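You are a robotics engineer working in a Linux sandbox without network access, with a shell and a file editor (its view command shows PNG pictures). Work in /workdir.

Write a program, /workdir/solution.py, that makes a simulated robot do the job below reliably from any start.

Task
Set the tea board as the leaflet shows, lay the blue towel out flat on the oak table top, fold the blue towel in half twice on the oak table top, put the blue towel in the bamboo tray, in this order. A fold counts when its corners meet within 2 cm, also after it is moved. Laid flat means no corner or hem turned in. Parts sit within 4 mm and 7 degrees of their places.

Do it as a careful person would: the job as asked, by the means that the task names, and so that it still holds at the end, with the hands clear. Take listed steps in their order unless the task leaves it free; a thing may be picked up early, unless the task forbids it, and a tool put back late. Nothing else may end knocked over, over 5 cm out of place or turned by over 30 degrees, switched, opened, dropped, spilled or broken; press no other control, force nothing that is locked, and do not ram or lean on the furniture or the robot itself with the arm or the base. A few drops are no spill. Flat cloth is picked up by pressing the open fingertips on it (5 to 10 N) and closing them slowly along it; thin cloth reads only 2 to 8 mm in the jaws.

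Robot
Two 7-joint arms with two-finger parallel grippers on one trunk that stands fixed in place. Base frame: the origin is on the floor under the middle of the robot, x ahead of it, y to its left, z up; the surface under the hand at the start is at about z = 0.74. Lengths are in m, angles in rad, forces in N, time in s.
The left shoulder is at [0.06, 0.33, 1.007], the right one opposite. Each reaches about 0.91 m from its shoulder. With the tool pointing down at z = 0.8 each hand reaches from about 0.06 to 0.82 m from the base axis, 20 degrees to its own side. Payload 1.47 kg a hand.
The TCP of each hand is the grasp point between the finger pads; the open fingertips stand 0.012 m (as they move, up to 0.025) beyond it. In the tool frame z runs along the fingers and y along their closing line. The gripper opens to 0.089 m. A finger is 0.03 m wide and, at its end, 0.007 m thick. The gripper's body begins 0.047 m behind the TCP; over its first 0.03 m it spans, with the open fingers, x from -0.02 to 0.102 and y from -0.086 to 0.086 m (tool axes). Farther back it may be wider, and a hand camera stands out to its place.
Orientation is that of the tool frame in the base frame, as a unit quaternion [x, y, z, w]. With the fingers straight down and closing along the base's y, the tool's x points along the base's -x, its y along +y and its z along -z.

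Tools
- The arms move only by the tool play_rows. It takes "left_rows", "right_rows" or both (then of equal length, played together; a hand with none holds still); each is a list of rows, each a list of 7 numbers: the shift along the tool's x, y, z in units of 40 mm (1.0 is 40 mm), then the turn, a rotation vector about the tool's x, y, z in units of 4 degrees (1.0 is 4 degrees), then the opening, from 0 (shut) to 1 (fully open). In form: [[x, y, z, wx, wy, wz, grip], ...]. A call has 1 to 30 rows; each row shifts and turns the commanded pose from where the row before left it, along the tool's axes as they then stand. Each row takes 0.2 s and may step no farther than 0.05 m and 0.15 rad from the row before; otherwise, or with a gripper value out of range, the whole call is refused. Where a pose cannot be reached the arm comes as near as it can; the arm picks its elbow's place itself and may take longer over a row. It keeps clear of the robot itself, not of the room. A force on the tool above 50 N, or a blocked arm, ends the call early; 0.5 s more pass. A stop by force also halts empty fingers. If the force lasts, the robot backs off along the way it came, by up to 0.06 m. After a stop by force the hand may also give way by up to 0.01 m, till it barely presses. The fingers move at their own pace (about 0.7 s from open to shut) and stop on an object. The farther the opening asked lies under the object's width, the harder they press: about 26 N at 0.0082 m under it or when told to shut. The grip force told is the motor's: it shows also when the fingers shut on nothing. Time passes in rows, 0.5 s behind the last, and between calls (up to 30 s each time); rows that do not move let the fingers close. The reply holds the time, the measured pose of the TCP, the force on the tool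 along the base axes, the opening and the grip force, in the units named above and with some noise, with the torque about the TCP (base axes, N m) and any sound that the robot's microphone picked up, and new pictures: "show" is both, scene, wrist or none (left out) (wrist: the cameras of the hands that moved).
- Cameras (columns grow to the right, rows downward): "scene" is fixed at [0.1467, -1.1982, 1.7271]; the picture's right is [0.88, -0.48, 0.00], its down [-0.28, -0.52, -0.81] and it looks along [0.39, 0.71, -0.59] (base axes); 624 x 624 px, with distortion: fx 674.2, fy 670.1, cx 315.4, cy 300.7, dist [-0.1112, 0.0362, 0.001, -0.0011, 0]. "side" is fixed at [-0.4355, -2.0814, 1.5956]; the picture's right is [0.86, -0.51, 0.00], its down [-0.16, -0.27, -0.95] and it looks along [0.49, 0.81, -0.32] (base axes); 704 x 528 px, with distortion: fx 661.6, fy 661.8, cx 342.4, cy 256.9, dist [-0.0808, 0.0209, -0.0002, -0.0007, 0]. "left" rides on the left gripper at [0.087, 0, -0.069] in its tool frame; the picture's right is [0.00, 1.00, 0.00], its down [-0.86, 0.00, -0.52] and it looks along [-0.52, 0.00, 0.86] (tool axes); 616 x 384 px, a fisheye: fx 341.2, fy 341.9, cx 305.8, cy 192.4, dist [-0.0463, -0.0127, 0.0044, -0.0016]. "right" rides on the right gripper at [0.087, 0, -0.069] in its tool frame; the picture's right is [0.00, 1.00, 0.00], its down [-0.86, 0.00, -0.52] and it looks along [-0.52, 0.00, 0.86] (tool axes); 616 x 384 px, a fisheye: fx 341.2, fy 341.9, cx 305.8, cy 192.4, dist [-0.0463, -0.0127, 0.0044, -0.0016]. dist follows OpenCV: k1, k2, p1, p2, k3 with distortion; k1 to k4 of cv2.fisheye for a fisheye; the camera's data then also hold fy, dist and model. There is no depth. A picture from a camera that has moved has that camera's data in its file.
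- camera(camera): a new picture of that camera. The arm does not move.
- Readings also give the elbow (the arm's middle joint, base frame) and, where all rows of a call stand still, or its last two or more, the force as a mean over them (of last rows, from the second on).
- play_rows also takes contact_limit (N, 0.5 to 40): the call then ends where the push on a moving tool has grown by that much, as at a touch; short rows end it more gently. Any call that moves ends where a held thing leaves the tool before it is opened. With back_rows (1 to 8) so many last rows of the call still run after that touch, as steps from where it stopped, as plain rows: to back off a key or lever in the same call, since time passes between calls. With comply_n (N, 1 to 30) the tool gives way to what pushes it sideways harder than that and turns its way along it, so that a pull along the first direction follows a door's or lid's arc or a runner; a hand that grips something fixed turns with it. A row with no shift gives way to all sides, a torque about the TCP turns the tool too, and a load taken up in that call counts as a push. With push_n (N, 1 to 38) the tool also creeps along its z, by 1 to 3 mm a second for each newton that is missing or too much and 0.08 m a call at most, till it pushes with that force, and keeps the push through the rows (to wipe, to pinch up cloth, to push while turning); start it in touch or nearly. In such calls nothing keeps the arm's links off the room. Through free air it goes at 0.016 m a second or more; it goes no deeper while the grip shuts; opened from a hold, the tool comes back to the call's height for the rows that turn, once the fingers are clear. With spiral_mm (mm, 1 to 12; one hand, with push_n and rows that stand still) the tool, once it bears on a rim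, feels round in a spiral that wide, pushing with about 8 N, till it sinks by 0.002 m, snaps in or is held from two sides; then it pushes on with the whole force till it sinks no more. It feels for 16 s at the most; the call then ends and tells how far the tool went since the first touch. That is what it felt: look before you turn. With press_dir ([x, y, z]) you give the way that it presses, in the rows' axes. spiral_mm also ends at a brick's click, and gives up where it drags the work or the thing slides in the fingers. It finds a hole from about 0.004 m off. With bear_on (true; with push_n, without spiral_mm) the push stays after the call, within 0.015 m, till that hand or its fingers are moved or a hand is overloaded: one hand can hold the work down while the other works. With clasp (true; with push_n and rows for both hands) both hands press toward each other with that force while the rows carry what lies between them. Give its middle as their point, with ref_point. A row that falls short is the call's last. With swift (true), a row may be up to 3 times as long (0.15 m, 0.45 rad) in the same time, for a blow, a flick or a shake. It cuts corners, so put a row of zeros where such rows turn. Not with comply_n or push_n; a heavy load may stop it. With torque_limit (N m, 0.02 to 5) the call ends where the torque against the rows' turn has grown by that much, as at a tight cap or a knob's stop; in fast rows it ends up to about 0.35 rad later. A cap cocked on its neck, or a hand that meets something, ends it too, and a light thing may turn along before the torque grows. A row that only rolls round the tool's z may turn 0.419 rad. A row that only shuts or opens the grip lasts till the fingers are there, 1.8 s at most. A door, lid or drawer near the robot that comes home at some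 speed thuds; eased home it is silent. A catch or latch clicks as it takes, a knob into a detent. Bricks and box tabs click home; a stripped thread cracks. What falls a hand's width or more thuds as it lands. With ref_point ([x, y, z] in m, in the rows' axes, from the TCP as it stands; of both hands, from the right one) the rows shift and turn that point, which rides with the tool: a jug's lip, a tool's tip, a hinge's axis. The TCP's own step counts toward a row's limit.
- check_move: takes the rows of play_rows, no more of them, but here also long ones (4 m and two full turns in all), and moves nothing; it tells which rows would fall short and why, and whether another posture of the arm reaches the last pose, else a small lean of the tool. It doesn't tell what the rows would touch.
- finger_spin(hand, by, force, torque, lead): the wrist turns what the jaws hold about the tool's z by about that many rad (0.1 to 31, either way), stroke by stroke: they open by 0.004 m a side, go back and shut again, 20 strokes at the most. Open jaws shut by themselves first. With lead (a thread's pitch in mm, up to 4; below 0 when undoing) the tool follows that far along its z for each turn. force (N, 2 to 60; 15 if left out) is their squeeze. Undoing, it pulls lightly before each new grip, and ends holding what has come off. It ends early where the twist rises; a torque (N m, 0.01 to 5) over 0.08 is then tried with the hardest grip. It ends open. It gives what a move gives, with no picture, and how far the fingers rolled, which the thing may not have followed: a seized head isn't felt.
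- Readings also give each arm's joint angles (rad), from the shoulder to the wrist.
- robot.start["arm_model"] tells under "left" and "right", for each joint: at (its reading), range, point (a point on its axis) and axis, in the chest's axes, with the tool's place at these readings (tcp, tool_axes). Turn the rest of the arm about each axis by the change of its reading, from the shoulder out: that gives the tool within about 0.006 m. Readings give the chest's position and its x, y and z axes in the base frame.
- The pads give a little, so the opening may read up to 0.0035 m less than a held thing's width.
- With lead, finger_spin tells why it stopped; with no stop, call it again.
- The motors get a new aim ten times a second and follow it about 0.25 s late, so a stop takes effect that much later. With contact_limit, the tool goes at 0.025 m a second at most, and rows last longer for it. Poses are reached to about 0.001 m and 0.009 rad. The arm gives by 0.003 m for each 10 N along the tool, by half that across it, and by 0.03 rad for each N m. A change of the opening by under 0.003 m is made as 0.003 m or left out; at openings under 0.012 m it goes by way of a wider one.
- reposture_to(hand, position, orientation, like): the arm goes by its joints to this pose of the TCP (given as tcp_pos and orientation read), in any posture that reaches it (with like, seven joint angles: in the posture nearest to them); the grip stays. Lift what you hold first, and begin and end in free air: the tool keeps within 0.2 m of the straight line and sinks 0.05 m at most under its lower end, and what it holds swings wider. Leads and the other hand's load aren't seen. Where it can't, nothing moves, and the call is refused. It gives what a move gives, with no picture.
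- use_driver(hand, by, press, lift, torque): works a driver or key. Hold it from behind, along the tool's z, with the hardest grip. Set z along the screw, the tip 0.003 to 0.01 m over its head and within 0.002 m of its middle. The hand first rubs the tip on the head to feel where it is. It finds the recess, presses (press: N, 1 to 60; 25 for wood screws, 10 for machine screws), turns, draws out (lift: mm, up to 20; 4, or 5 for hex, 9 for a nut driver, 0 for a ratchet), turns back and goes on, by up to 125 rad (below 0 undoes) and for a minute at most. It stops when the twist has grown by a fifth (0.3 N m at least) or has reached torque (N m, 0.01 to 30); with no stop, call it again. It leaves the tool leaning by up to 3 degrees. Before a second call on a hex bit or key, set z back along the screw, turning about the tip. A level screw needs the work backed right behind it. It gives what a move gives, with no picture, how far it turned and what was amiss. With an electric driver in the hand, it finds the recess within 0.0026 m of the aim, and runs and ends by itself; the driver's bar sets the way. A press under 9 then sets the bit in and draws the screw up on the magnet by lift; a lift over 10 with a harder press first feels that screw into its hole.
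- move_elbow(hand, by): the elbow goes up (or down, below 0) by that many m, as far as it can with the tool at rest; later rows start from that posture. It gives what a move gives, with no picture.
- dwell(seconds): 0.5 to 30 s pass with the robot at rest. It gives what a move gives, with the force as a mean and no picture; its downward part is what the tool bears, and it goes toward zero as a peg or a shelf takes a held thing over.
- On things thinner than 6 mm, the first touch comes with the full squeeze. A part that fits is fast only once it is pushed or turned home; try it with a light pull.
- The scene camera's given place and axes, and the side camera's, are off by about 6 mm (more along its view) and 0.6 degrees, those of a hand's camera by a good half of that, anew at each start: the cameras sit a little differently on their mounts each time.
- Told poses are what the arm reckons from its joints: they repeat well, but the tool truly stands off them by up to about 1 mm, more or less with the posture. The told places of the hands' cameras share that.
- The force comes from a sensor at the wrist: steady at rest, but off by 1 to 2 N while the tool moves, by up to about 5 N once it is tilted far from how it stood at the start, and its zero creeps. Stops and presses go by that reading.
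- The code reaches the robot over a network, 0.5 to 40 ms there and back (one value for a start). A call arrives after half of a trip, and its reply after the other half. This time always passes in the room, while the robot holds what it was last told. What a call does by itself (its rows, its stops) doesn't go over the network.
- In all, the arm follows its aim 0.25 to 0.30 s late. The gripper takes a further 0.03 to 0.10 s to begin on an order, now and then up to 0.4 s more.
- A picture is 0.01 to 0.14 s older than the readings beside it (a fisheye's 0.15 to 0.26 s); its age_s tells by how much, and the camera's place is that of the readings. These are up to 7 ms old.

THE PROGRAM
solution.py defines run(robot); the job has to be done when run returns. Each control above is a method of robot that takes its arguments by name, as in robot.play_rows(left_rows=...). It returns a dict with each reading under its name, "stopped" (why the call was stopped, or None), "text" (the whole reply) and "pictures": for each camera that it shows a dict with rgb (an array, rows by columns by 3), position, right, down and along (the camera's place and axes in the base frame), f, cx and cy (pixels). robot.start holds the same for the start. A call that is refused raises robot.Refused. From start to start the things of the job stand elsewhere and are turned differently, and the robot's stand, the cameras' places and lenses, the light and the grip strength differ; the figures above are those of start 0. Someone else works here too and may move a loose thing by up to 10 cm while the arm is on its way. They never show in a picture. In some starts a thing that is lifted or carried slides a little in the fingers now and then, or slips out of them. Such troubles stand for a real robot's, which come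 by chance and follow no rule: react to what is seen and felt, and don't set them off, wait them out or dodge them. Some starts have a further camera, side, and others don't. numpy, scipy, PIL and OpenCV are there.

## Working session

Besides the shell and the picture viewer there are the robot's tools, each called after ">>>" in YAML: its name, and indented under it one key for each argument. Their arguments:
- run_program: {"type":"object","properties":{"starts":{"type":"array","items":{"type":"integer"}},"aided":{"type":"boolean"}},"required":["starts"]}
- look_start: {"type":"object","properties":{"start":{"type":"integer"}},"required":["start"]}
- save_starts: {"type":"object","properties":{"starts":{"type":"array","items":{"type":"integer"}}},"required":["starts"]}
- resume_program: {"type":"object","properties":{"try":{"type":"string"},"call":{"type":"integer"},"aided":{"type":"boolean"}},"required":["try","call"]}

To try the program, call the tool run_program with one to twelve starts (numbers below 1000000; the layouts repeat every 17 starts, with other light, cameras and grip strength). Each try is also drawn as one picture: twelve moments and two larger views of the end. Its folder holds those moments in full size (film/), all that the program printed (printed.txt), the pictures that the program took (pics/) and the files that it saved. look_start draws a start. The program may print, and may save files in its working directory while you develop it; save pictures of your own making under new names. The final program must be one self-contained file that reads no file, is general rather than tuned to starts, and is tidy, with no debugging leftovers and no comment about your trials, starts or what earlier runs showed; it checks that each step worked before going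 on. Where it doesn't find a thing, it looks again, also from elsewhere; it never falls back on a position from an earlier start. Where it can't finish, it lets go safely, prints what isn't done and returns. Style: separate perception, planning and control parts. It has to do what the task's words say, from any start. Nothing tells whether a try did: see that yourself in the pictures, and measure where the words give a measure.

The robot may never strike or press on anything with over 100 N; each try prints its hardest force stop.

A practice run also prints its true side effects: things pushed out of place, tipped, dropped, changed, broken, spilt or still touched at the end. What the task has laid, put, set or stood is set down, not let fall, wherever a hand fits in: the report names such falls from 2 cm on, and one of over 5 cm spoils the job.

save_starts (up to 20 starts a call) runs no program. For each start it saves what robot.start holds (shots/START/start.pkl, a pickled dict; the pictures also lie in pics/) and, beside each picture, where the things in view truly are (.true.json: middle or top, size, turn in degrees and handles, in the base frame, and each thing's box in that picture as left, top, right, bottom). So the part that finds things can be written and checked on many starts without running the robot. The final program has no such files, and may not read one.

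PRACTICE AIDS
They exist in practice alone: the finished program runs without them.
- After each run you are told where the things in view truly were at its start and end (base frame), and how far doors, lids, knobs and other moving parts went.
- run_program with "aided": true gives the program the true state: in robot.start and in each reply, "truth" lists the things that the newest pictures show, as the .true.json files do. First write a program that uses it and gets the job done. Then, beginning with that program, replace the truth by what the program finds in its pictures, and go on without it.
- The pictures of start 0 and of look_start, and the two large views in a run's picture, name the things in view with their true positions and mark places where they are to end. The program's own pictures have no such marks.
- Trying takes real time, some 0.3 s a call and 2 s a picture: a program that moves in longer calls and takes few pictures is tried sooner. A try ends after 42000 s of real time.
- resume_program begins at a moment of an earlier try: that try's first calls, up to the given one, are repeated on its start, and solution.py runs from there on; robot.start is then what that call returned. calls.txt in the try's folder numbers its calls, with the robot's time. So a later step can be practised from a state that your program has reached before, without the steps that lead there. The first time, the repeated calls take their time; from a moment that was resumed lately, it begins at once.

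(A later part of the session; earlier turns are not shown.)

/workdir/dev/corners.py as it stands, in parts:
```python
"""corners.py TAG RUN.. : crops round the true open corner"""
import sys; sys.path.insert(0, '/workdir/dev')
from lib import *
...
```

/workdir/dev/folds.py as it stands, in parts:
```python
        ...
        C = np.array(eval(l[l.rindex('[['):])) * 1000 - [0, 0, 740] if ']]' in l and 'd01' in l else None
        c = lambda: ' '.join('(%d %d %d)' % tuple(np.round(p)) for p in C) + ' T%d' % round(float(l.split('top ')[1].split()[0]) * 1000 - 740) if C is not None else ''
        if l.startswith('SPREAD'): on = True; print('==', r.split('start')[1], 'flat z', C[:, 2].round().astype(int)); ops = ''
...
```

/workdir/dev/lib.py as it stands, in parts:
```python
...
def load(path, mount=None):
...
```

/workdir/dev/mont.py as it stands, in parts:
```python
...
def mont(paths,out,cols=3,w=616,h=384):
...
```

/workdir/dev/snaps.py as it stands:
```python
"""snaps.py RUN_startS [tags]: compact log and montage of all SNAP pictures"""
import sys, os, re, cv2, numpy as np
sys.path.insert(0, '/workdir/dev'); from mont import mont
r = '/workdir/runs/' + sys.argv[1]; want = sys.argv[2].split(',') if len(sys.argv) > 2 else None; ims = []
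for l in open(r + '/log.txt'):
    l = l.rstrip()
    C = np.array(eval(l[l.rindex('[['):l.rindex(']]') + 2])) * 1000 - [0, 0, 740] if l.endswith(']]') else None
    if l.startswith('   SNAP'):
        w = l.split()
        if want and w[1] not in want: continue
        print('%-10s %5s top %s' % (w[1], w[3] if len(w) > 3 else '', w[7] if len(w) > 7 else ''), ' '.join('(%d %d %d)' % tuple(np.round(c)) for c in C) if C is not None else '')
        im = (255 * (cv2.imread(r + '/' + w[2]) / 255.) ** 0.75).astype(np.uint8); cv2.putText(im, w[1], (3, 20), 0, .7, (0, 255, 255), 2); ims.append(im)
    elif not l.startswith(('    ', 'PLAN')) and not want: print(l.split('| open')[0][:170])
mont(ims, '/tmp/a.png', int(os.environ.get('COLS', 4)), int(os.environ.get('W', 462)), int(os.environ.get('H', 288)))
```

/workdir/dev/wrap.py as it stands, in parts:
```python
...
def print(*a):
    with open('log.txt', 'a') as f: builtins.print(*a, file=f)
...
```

View /tmp/a.png

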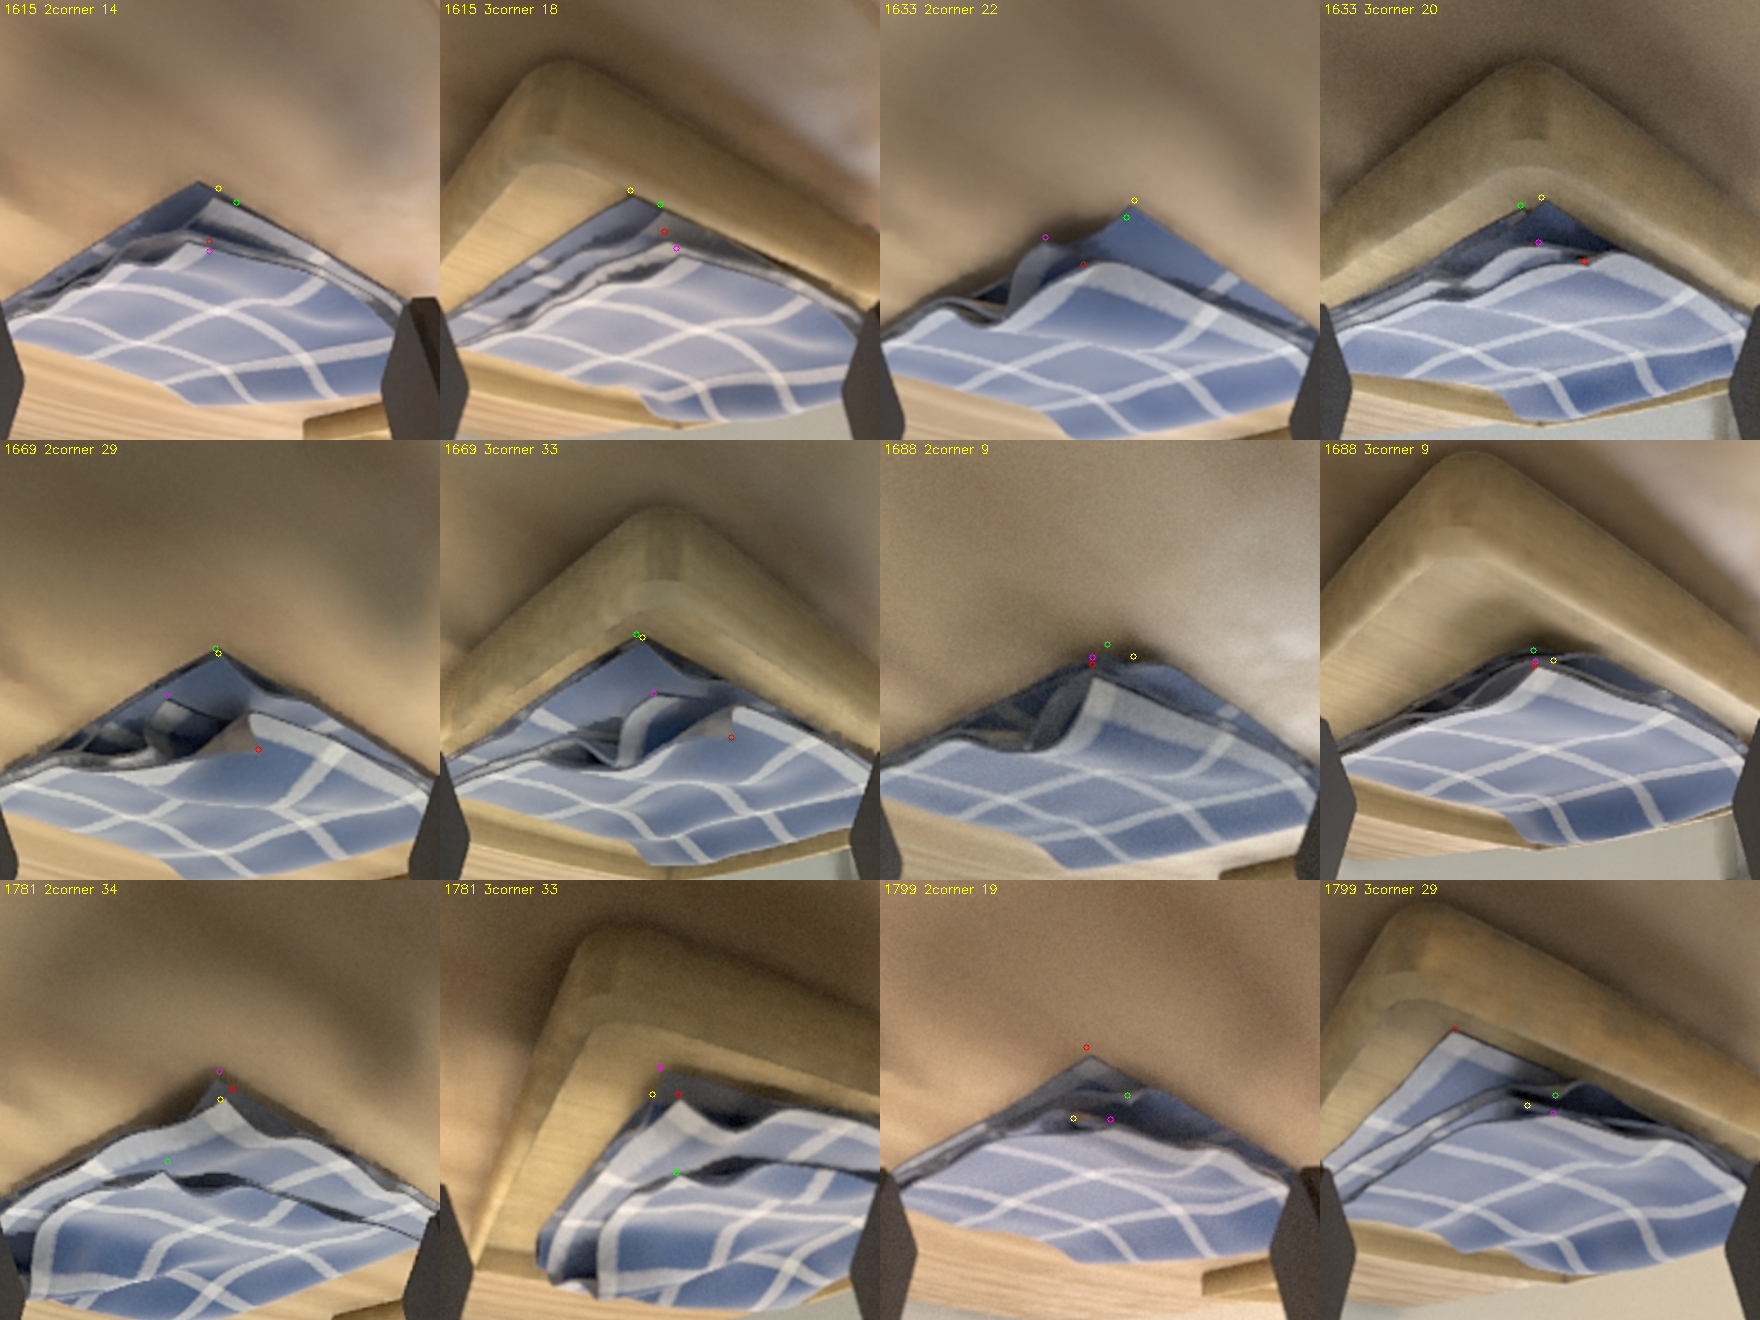

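```bash
cd /workdir; python3 dev/snaps.py 038_start1725 0oblique,1pinch,1hang,1lay_down; cp /tmp/a.png /tmp/b.png; python3 dev/snaps.py 038_start1762 0oblique,1pinch,1hang,1lay_down; python3 -c "
import cv2,numpy as np
a,b=cv2.imread('/tmp/b.png'),cv2.imread('/tmp/a.png'); cv2.imwrite('/tmp/a.png',np.vstack([a,b]))"; python3 dev/f1.py 030 032 033 | cut -c1-32 | awk '{printf "%s %s %s %s %s; ", $1,$2,$4,$5,$6}'
```

```text
0oblique         top  
1pinch     0.0112 top 0.759 (399 137 6) (655 120 1) (638 -174 1) (382 -157 1)
1pinch     0.0024 top 0.759 (399 137 6) (655 120 1) (638 -174 1) (382 -157 1)
1hang      0.0112 top 0.915 (245 186 33) (251 175 29) (245 -118 44) (253 -107 27)
1hang      0.0024 top 0.915 (243 186 33) (249 175 28) (243 -118 44) (250 -107 26)
1lay_down  0.0112 top 0.790 (313 175 32) (313 160 27) (337 -117 5) (309 -105 1)
1lay_down  0.0024 top 0.790 (313 175 32) (313 160 27) (337 -117 5) (309 -105 1)
0oblique         top  
1pinch     0.0023 top 0.758 (607 -124 1) (350 -98 3) (377 193 1) (628 172 1)
1pinch     0.0096 top 0.758 (607 -124 1) (350 -98 3) (377 193 1) (628 172 1)
1hang      0.0023 top 0.915 (201 -60 30) (193 -45 30) (185 241 46) (200 234 30)
1hang      0.0096 top 0.915 (198 -60 30) (191 -45 30) (183 241 47) (196 233 30)
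1lay_down  0.0023 top 0.792 (279 -58 9) (277 -41 10) (288 239 31) (272 223 36)
1lay_down  0.0096 top 0.792 (279 -58 9) (277 -41 10) (288 239 31) (272 222 36)
030 833 8.1 r2.3 l2.3; 030 848 5.1 r2.4 l2.4; 030 851 15.3 r2.4 l2.4; 030 866 16.9 r7.9 l5.6; 030 869 8.2 r2.4 l7.7; 030 887 6.4 r2.4 l2.4; 030 905 14.2 r2.4 l2.4; 030 923 7.7 r2.3 l2.3; 030 923 4.4 r2.3 l2.3; 030 961 9.5 r2.4 l2.4; 030 999 12.5 r2.3 l5.7; 032 1309 11.7 r2.3 l2.3; 032 1327 5.4 r2.4 l2.4; 032 1327 39.2 r2.4 l2.4; 032 1365 17.5 r2.3 l2.3; 032 1388 13.9 r2.3 l2.3; 032 1404 12.6 r3.5 l6.7; 032 1422 18.1 r2.3 l2.3; 032 1442 5.7 r2.3 l2.3; 032 1475 5.1 r2.4 l2.4; 032 1481 11.2 r2.4 l2.4; 032 1504 16.7 r2.3 l2.3; 033 1530 7.3 r7.6 l2.3; 033 1532 26.1 r2.4 l2.4; 033 1535 7.6 r2.3 l2.3; 033 1548 3.2 r2.4 l2.4; 033 1555 18.7 r2.4 l2.4; 033 1571 15.1 r2.3 l2.3; 033 1574 8.1 r2.3 l2.3; 033 1587 14.4 r2.4 l2.4; 033 1592 14.6 r2.3 l2.3; 033 1594 9.4 r2.3 l2.3; 
```

View /tmp/a.png

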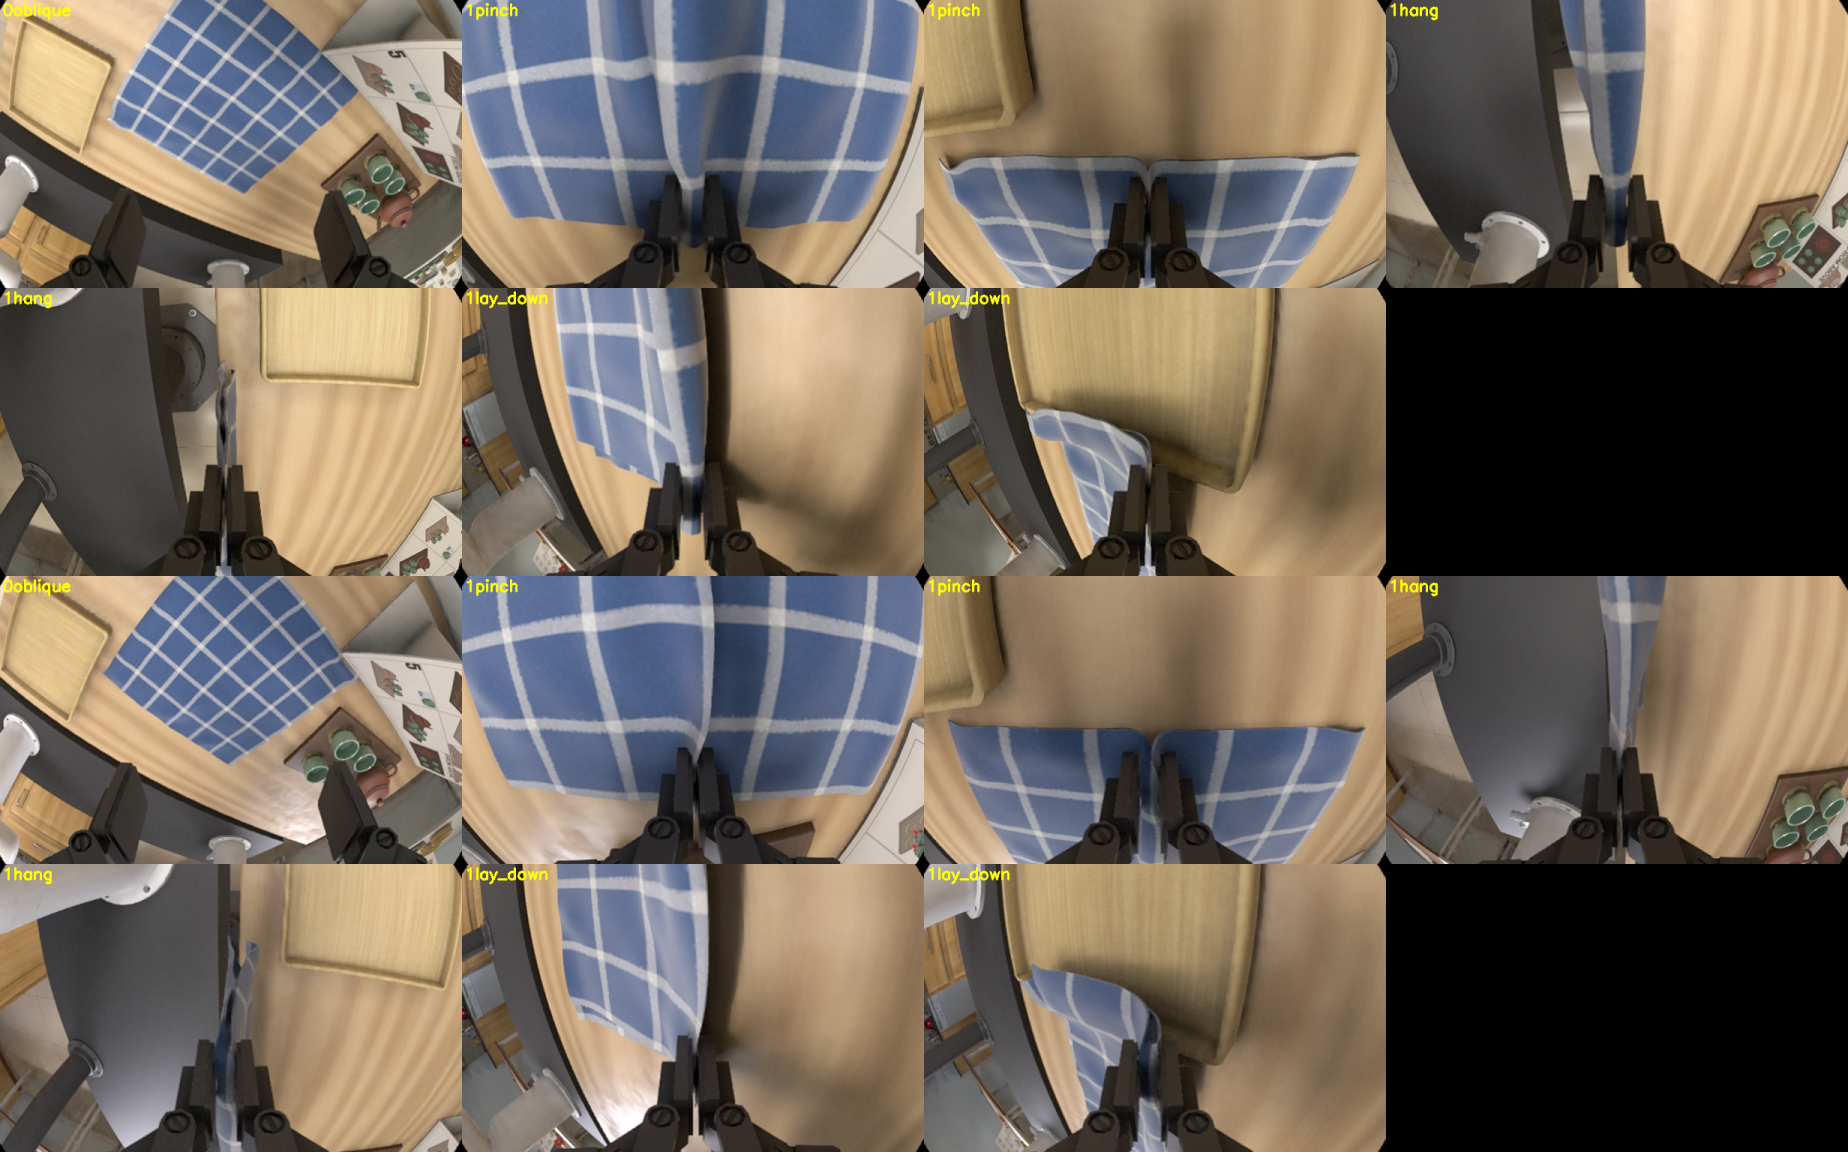

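```bash
cd /workdir; python3 dev/snaps.py 038_start1744 1hang,1lay_down,2scoop | head -7; cp /tmp/a.png /tmp/b.png; python3 dev/snaps.py 038_start1781 1lay_down,2scoop,2turn_over; python3 -c "
import cv2,numpy as np
a,b=cv2.imread('/tmp/b.png'),cv2.imread('/tmp/a.png'); cv2.imwrite('/tmp/a.png',np.vstack([a,b]))"; grep -h "come_to_scoop\|^    hang.*lean" runs/038_start{1744,1781,1688,1615}/log.txt | cut -c1-200 | grep -v "lean 0.00 open 0.[5-9]" | tail -22; for s in 1744 1781 1688 1615; do python3 - <<EOF
import pickle,glob
f=sorted(glob.glob('/workdir/runs/038_start$s/state/*.pkl'),key=lambda f:int(f.split('/')[-1][:-4]))[-1]
print($s, pickle.load(open(f,'rb'))['tray'])
EOF
done
```

```text
1hang      0.0023 top 0.915 (254 291 29) (251 -2 32) (248 -5 35) (255 280 30)
1hang      0.0023 top 0.915 (252 291 29) (248 -2 32) (245 -5 35) (253 280 30)
1lay_down  0.0023 top 0.793 (328 285 9) (324 4 6) (323 4 8) (325 283 12)
1lay_down  0.0023 top 0.793 (328 285 10) (324 4 6) (323 4 8) (325 283 12)
2scoop       0.0 top 0.767 (329 284 8) (324 4 6) (324 4 8) (326 282 11)
2scoop       0.0 top 0.767 (329 284 8) (324 4 6) (324 4 8) (326 282 11)
2scoop       0.0 top 0.767 (329 283 8) (324 4 6) (324 4 8) (326 282 11)
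1lay_down  0.0023 top 0.791 (427 235 13) (427 -47 4) (419 -51 3) (425 236 25)
1lay_down  0.0023 top 0.791 (427 235 13) (427 -47 4) (419 -51 3) (425 236 25)
2scoop     0.0019 top 0.776 (430 236 21) (427 -47 4) (420 -51 2) (436 227 34)
2turn_over 0.0019 top 0.773 (385 93 2) (427 -47 2) (419 -52 1) (429 -52 15)
1lay_down  0.0023 top 0.790 (424 238 22) (459 230 25) (431 -45 6) (425 -50 4)
1lay_down  0.0023 top 0.790 (424 238 22) (459 230 25) (431 -45 6) (425 -50 4)
2scoop     0.0027 top 0.793 (420 221 34) (457 221 32) (433 -43 5) (427 -48 3)
2turn_over 0.0027 top 0.788 (421 -51 7) (453 -35 22) (430 -44 3) (424 -50 1)
    hang True lay [0.44  0.025] way 180 merit -0.077 lean 0.00 open 0.24 top 1.100  d01 255 d12 151 d23 191 d30 172 d02 359 d13 107 [[0.696, 0.168, 1.073], [0.673, -0.046, 0.936], [0.68, -0.183, 0.999
    hang True lay [0.53 0.  ] way 175 merit -0.295 lean 0.00 open 0.21 top 1.097  d01 239 d12 200 d23 193 d30 200 d02 287 d13 297 [[0.742, 0.103, 0.87], [0.752, -0.136, 0.861], [0.742, -0.113, 1.059],
    hang True lay [ 0.57  -0.015] way 0 merit -0.113 lean 0.00 open 0.14 top 1.058  d01 275 d12 265 d23 264 d30 216 d02 363 d13 356 [[0.347, 0.12, 1.031], [0.344, -0.155, 1.033], [0.358, -0.131, 0.769
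    hang True lay [ 0.51  -0.005] way 180 merit -0.142 lean 0.00 open 0.13 top 1.043  d01 289 d12 259 d23 286 d30 270 d02 393 d13 387 [[0.718, 0.143, 0.764], [0.689, -0.144, 0.772], [0.73, -0.148, 1.0
    hang True lay [0.507 0.091] way 0 merit 0.024 lean 0.00 open 0.09 top 0.915  d01 291 d12 8 d23 295 d30 15 d02 299 d13 287 [[0.367, 0.24, 0.771], [0.361, -0.051, 0.771], [0.361, -0.059, 0.77], [0.3
    come_to_scoop True Flip(foot=array([0.498 , 0.2087]), way=1.5595772156297316, far=0.2599040745767589, over=np.float64(0.022238327032902707), yaw=np.float64(3.1303735424246284), last_lean=0.6)
    hang True lay [ 0.51  -0.015] way 239 merit -0.024 lean 0.00 open 0.17 top 1.129  d01 153 d12 133 d23 224 d30 226 d02 130 d13 337 [[0.672, 0.141, 0.885], [0.646, 0.236, 0.768], [0.589, 0.241, 0.88
    hang True lay [0.53 0.01] way 175 merit -0.281 lean 0.00 open 0.19 top 1.087  d01 243 d12 255 d23 156 d30 61 d02 153 d13 287 [[0.77, -0.114, 0.973], [0.79, 0.109, 1.067], [0.766, -0.023, 0.85], [0
    hang True lay [ 0.57  -0.005] way 0 merit -0.107 lean 0.00 open 0.10 top 1.047  d01 263 d12 277 d23 268 d30 266 d02 382 d13 377 [[0.349, 0.121, 0.77], [0.348, 0.124, 1.033], [0.353, -0.153, 1.036]
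    hang True lay [0.507 0.091] way 0 merit 0.024 lean 0.00 open 0.11 top 0.916  d01 34 d12 274 d23 2 d30 290 d02 290 d13 274 [[0.363, 0.239, 0.772], [0.385, 0.221, 0.791], [0.356, -0.051, 0.773], [0.
    come_to_scoop True Flip(foot=array([0.4978, 0.2087]), way=1.5649542682643296, far=0.2572551225904586, over=np.float64(0.02847129151151607), yaw=np.float64(3.1357505950592266), last_lean=0.6)
    hang True lay [0.4  0.12] way 170 merit -0.071 lean 0.00 open 0.24 top 1.091  d01 251 d12 215 d23 188 d30 216 d02 303 d13 310 [[0.645, 0.203, 0.854], [0.612, -0.046, 0.854], [0.604, -0.009, 1.066]
    hang True lay [0.39  0.095] way 180 merit -0.026 lean 0.00 open 0.15 top 1.048  d01 288 d12 264 d23 251 d30 265 d02 376 d13 376 [[0.565, 0.245, 0.772], [0.606, -0.04, 0.762], [0.609, -0.029, 1.026
    hang True lay [0.39  0.095] way 180 merit -0.026 lean 0.00 open 0.13 top 1.045  d01 280 d12 261 d23 278 d30 261 d02 399 d13 365 [[0.571, 0.247, 0.774], [0.573, -0.033, 0.782], [0.607, -0.048, 1.04
    hang True lay [0.376 0.191] way 0 merit 0.014 lean 0.29 open 0.13 top 0.915  d01 294 d12 10 d23 296 d30 7 d02 300 d13 289 [[0.228, 0.341, 0.771], [0.213, 0.048, 0.781], [0.21, 0.042, 0.773], [0.22
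    come_to_scoop True Flip(foot=array([0.3667, 0.3087]), way=1.5699966779871357, far=0.26440954786234067, over=np.float64(0.022365738278280978), yaw=np.float64(3.140793004782032), last_lean=0.7)
    hang False lay [ 0.58  -0.035] way 0 merit -0.187 lean 0.00 open 0.30 top 0.831  d01 106 d12 122 d23 137 d30 82 d02 109 d13 162 [[0.631, 0.008, 0.788], [0.621, -0.087, 0.741], [0.526, -0.015, 0.76
    hang True lay [ 0.57 -0.03] way 0 merit -0.242 lean 0.00 open 0.25 top 1.100  d01 175 d12 188 d23 70 d30 256 d02 241 d13 243 [[0.372, -0.044, 0.832], [0.334, -0.15, 0.966], [0.292, 0.011, 1.053], 
    hang True lay [ 0.52  -0.035] way 180 merit -0.150 lean 0.00 open 0.15 top 1.043  d01 269 d12 267 d23 289 d30 235 d02 366 d13 383 [[0.749, 0.099, 1.027], [0.746, -0.17, 1.027], [0.765, -0.152, 0.7
    hang True lay [ 0.57  -0.025] way 0 merit -0.104 lean 0.00 open 0.14 top 1.047  d01 294 d12 263 d23 285 d30 265 d02 396 d13 388 [[0.368, 0.123, 0.769], [0.378, -0.171, 0.772], [0.349, -0.171, 1.03
    hang True lay [0.486 0.044] way 0 merit 0.016 lean 0.00 open 0.09 top 0.916  d01 294 d12 7 d23 296 d30 5 d02 300 d13 290 [[0.333, 0.192, 0.771], [0.337, -0.102, 0.774], [0.339, -0.108, 0.77], [0.3
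    come_to_scoop True Flip(foot=array([0.48 , 0.161]), way=1.5716240955292435, far=0.26448680416276693, over=np.float64(0.023781509175733795), yaw=np.float64(3.1424204223241397), last_lean=0.5)
1744 (array([0.37964786, 0.36277376]), np.float64(0.0045827353564533635))
1781 (array([0.48168271, 0.31121996]), np.float64(0.0007346416829244782))
1688 (array([0.33001293, 0.41103416]), np.float64(0.004136606190622869))
1615 (array([0.48102352, 0.26352047]), np.float64(0.0020923905274046464))
```

View /tmp/a.png

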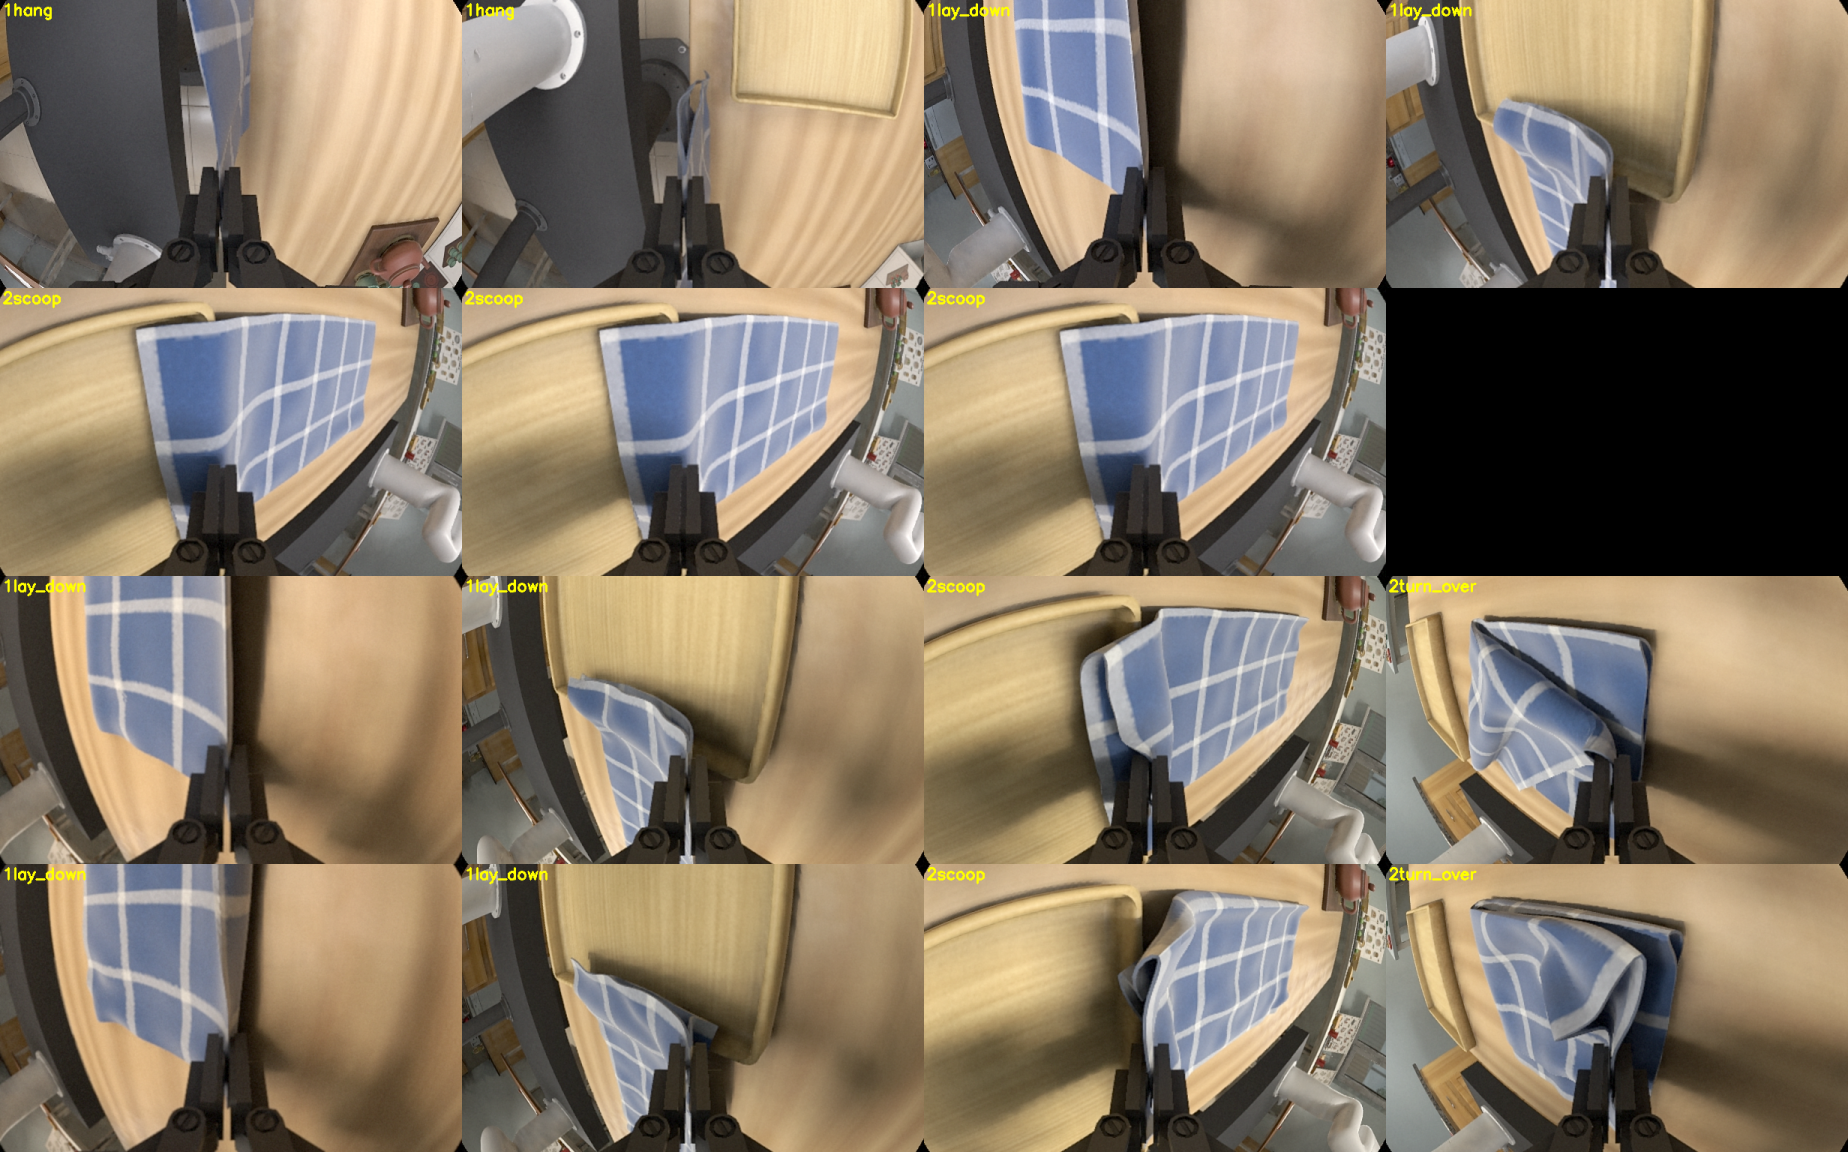

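```bash
cd /workdir; cat > dev/tags.py <<'EOF'
"""tags.py RUN tags starts.. : one row per start"""
import sys, os, cv2, numpy as np
sys.path.insert(0, '/workdir/dev'); from mont import mont
tags = sys.argv[2].split(','); ims = []
for s in sys.argv[3:]:
    r = '/workdir/runs/%s_start%s' % (sys.argv[1], s)
    for l in open(r + '/log.txt'):
        w = l.split()
        if l.startswith('   SNAP') and w[1] in tags:
            im = (255 * (cv2.imread(r + '/' + w[2]) / 255.) ** 0.75).astype(np.uint8); cv2.putText(im, s + ' ' + w[1], (3, 20), 0, .7, (0, 255, 255), 2); ims.append(im)
            if os.environ.get('V') and l.rstrip().endswith(']]'):
                C = np.array(eval(l[l.rindex('[['):])) * 1000 - [0, 0, 740]; print(s, '%-10s %5s top %s' % (w[1], w[3], w[7]), ' '.join('(%d %d %d)' % tuple(np.round(c)) for c in C))
mont(ims, '/tmp/a.png', int(os.environ.get('COLS', 4)), int(os.environ.get('W', 462)), int(os.environ.get('H', 288)))
EOF
V=1 python3 dev/tags.py 038 2scoop,2turn_over,2near,3pinch 1615 1633 1669 1688 1799
```

```text
1615 2scoop     0.0028 top 0.787 (417 171 43) (408 -100 6) (406 -105 5) (411 170 39)
1615 2turn_over 0.0028 top 0.770 (410 -104 14) (406 -100 3) (405 -106 2) (412 -102 15)
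1615 3pinch     0.0053 top 0.774 (403 -98 10) (398 -93 3) (399 -97 1) (407 -95 10)
1633 2scoop     0.0028 top 0.785 (384 231 30) (379 -48 1) (373 -52 3) (386 227 38)
1633 2turn_over 0.0028 top 0.772 (382 -59 24) (379 -49 1) (373 -53 1) (392 -63 8)
1633 3pinch     0.012 top 0.769 (382 -53 14) (378 -43 1) (372 -46 1) (389 -57 7)
1669 2scoop     0.0024 top 0.782 (299 374 24) (300 97 1) (298 98 2) (296 370 37)
1669 2turn_over 0.0024 top 0.767 (302 107 23) (300 96 1) (299 96 3) (320 98 4)
1669 3pinch     0.0123 top 0.772 (294 116 21) (293 103 1) (291 103 3) (313 103 4)
1688 2scoop     0.0024 top 0.784 (299 320 40) (309 46 14) (297 48 21) (301 317 42)
1688 2turn_over 0.0024 top 0.765 (303 41 9) (300 45 4) (294 47 8) (302 42 8)
1688 3pinch     0.008 top 0.770 (300 48 10) (299 50 3) (293 52 7) (301 47 9)
1799 2scoop     0.0024 top 0.783 (335 -13 1) (330 5 11) (335 273 38) (331 270 33)
1799 2turn_over 0.0024 top 0.767 (335 -13 1) (332 -1 12) (341 -12 20) (334 -8 20)
1799 3pinch     0.0032 top 0.780 (333 -8 1) (331 2 11) (336 -8 16) (331 -2 17)
```

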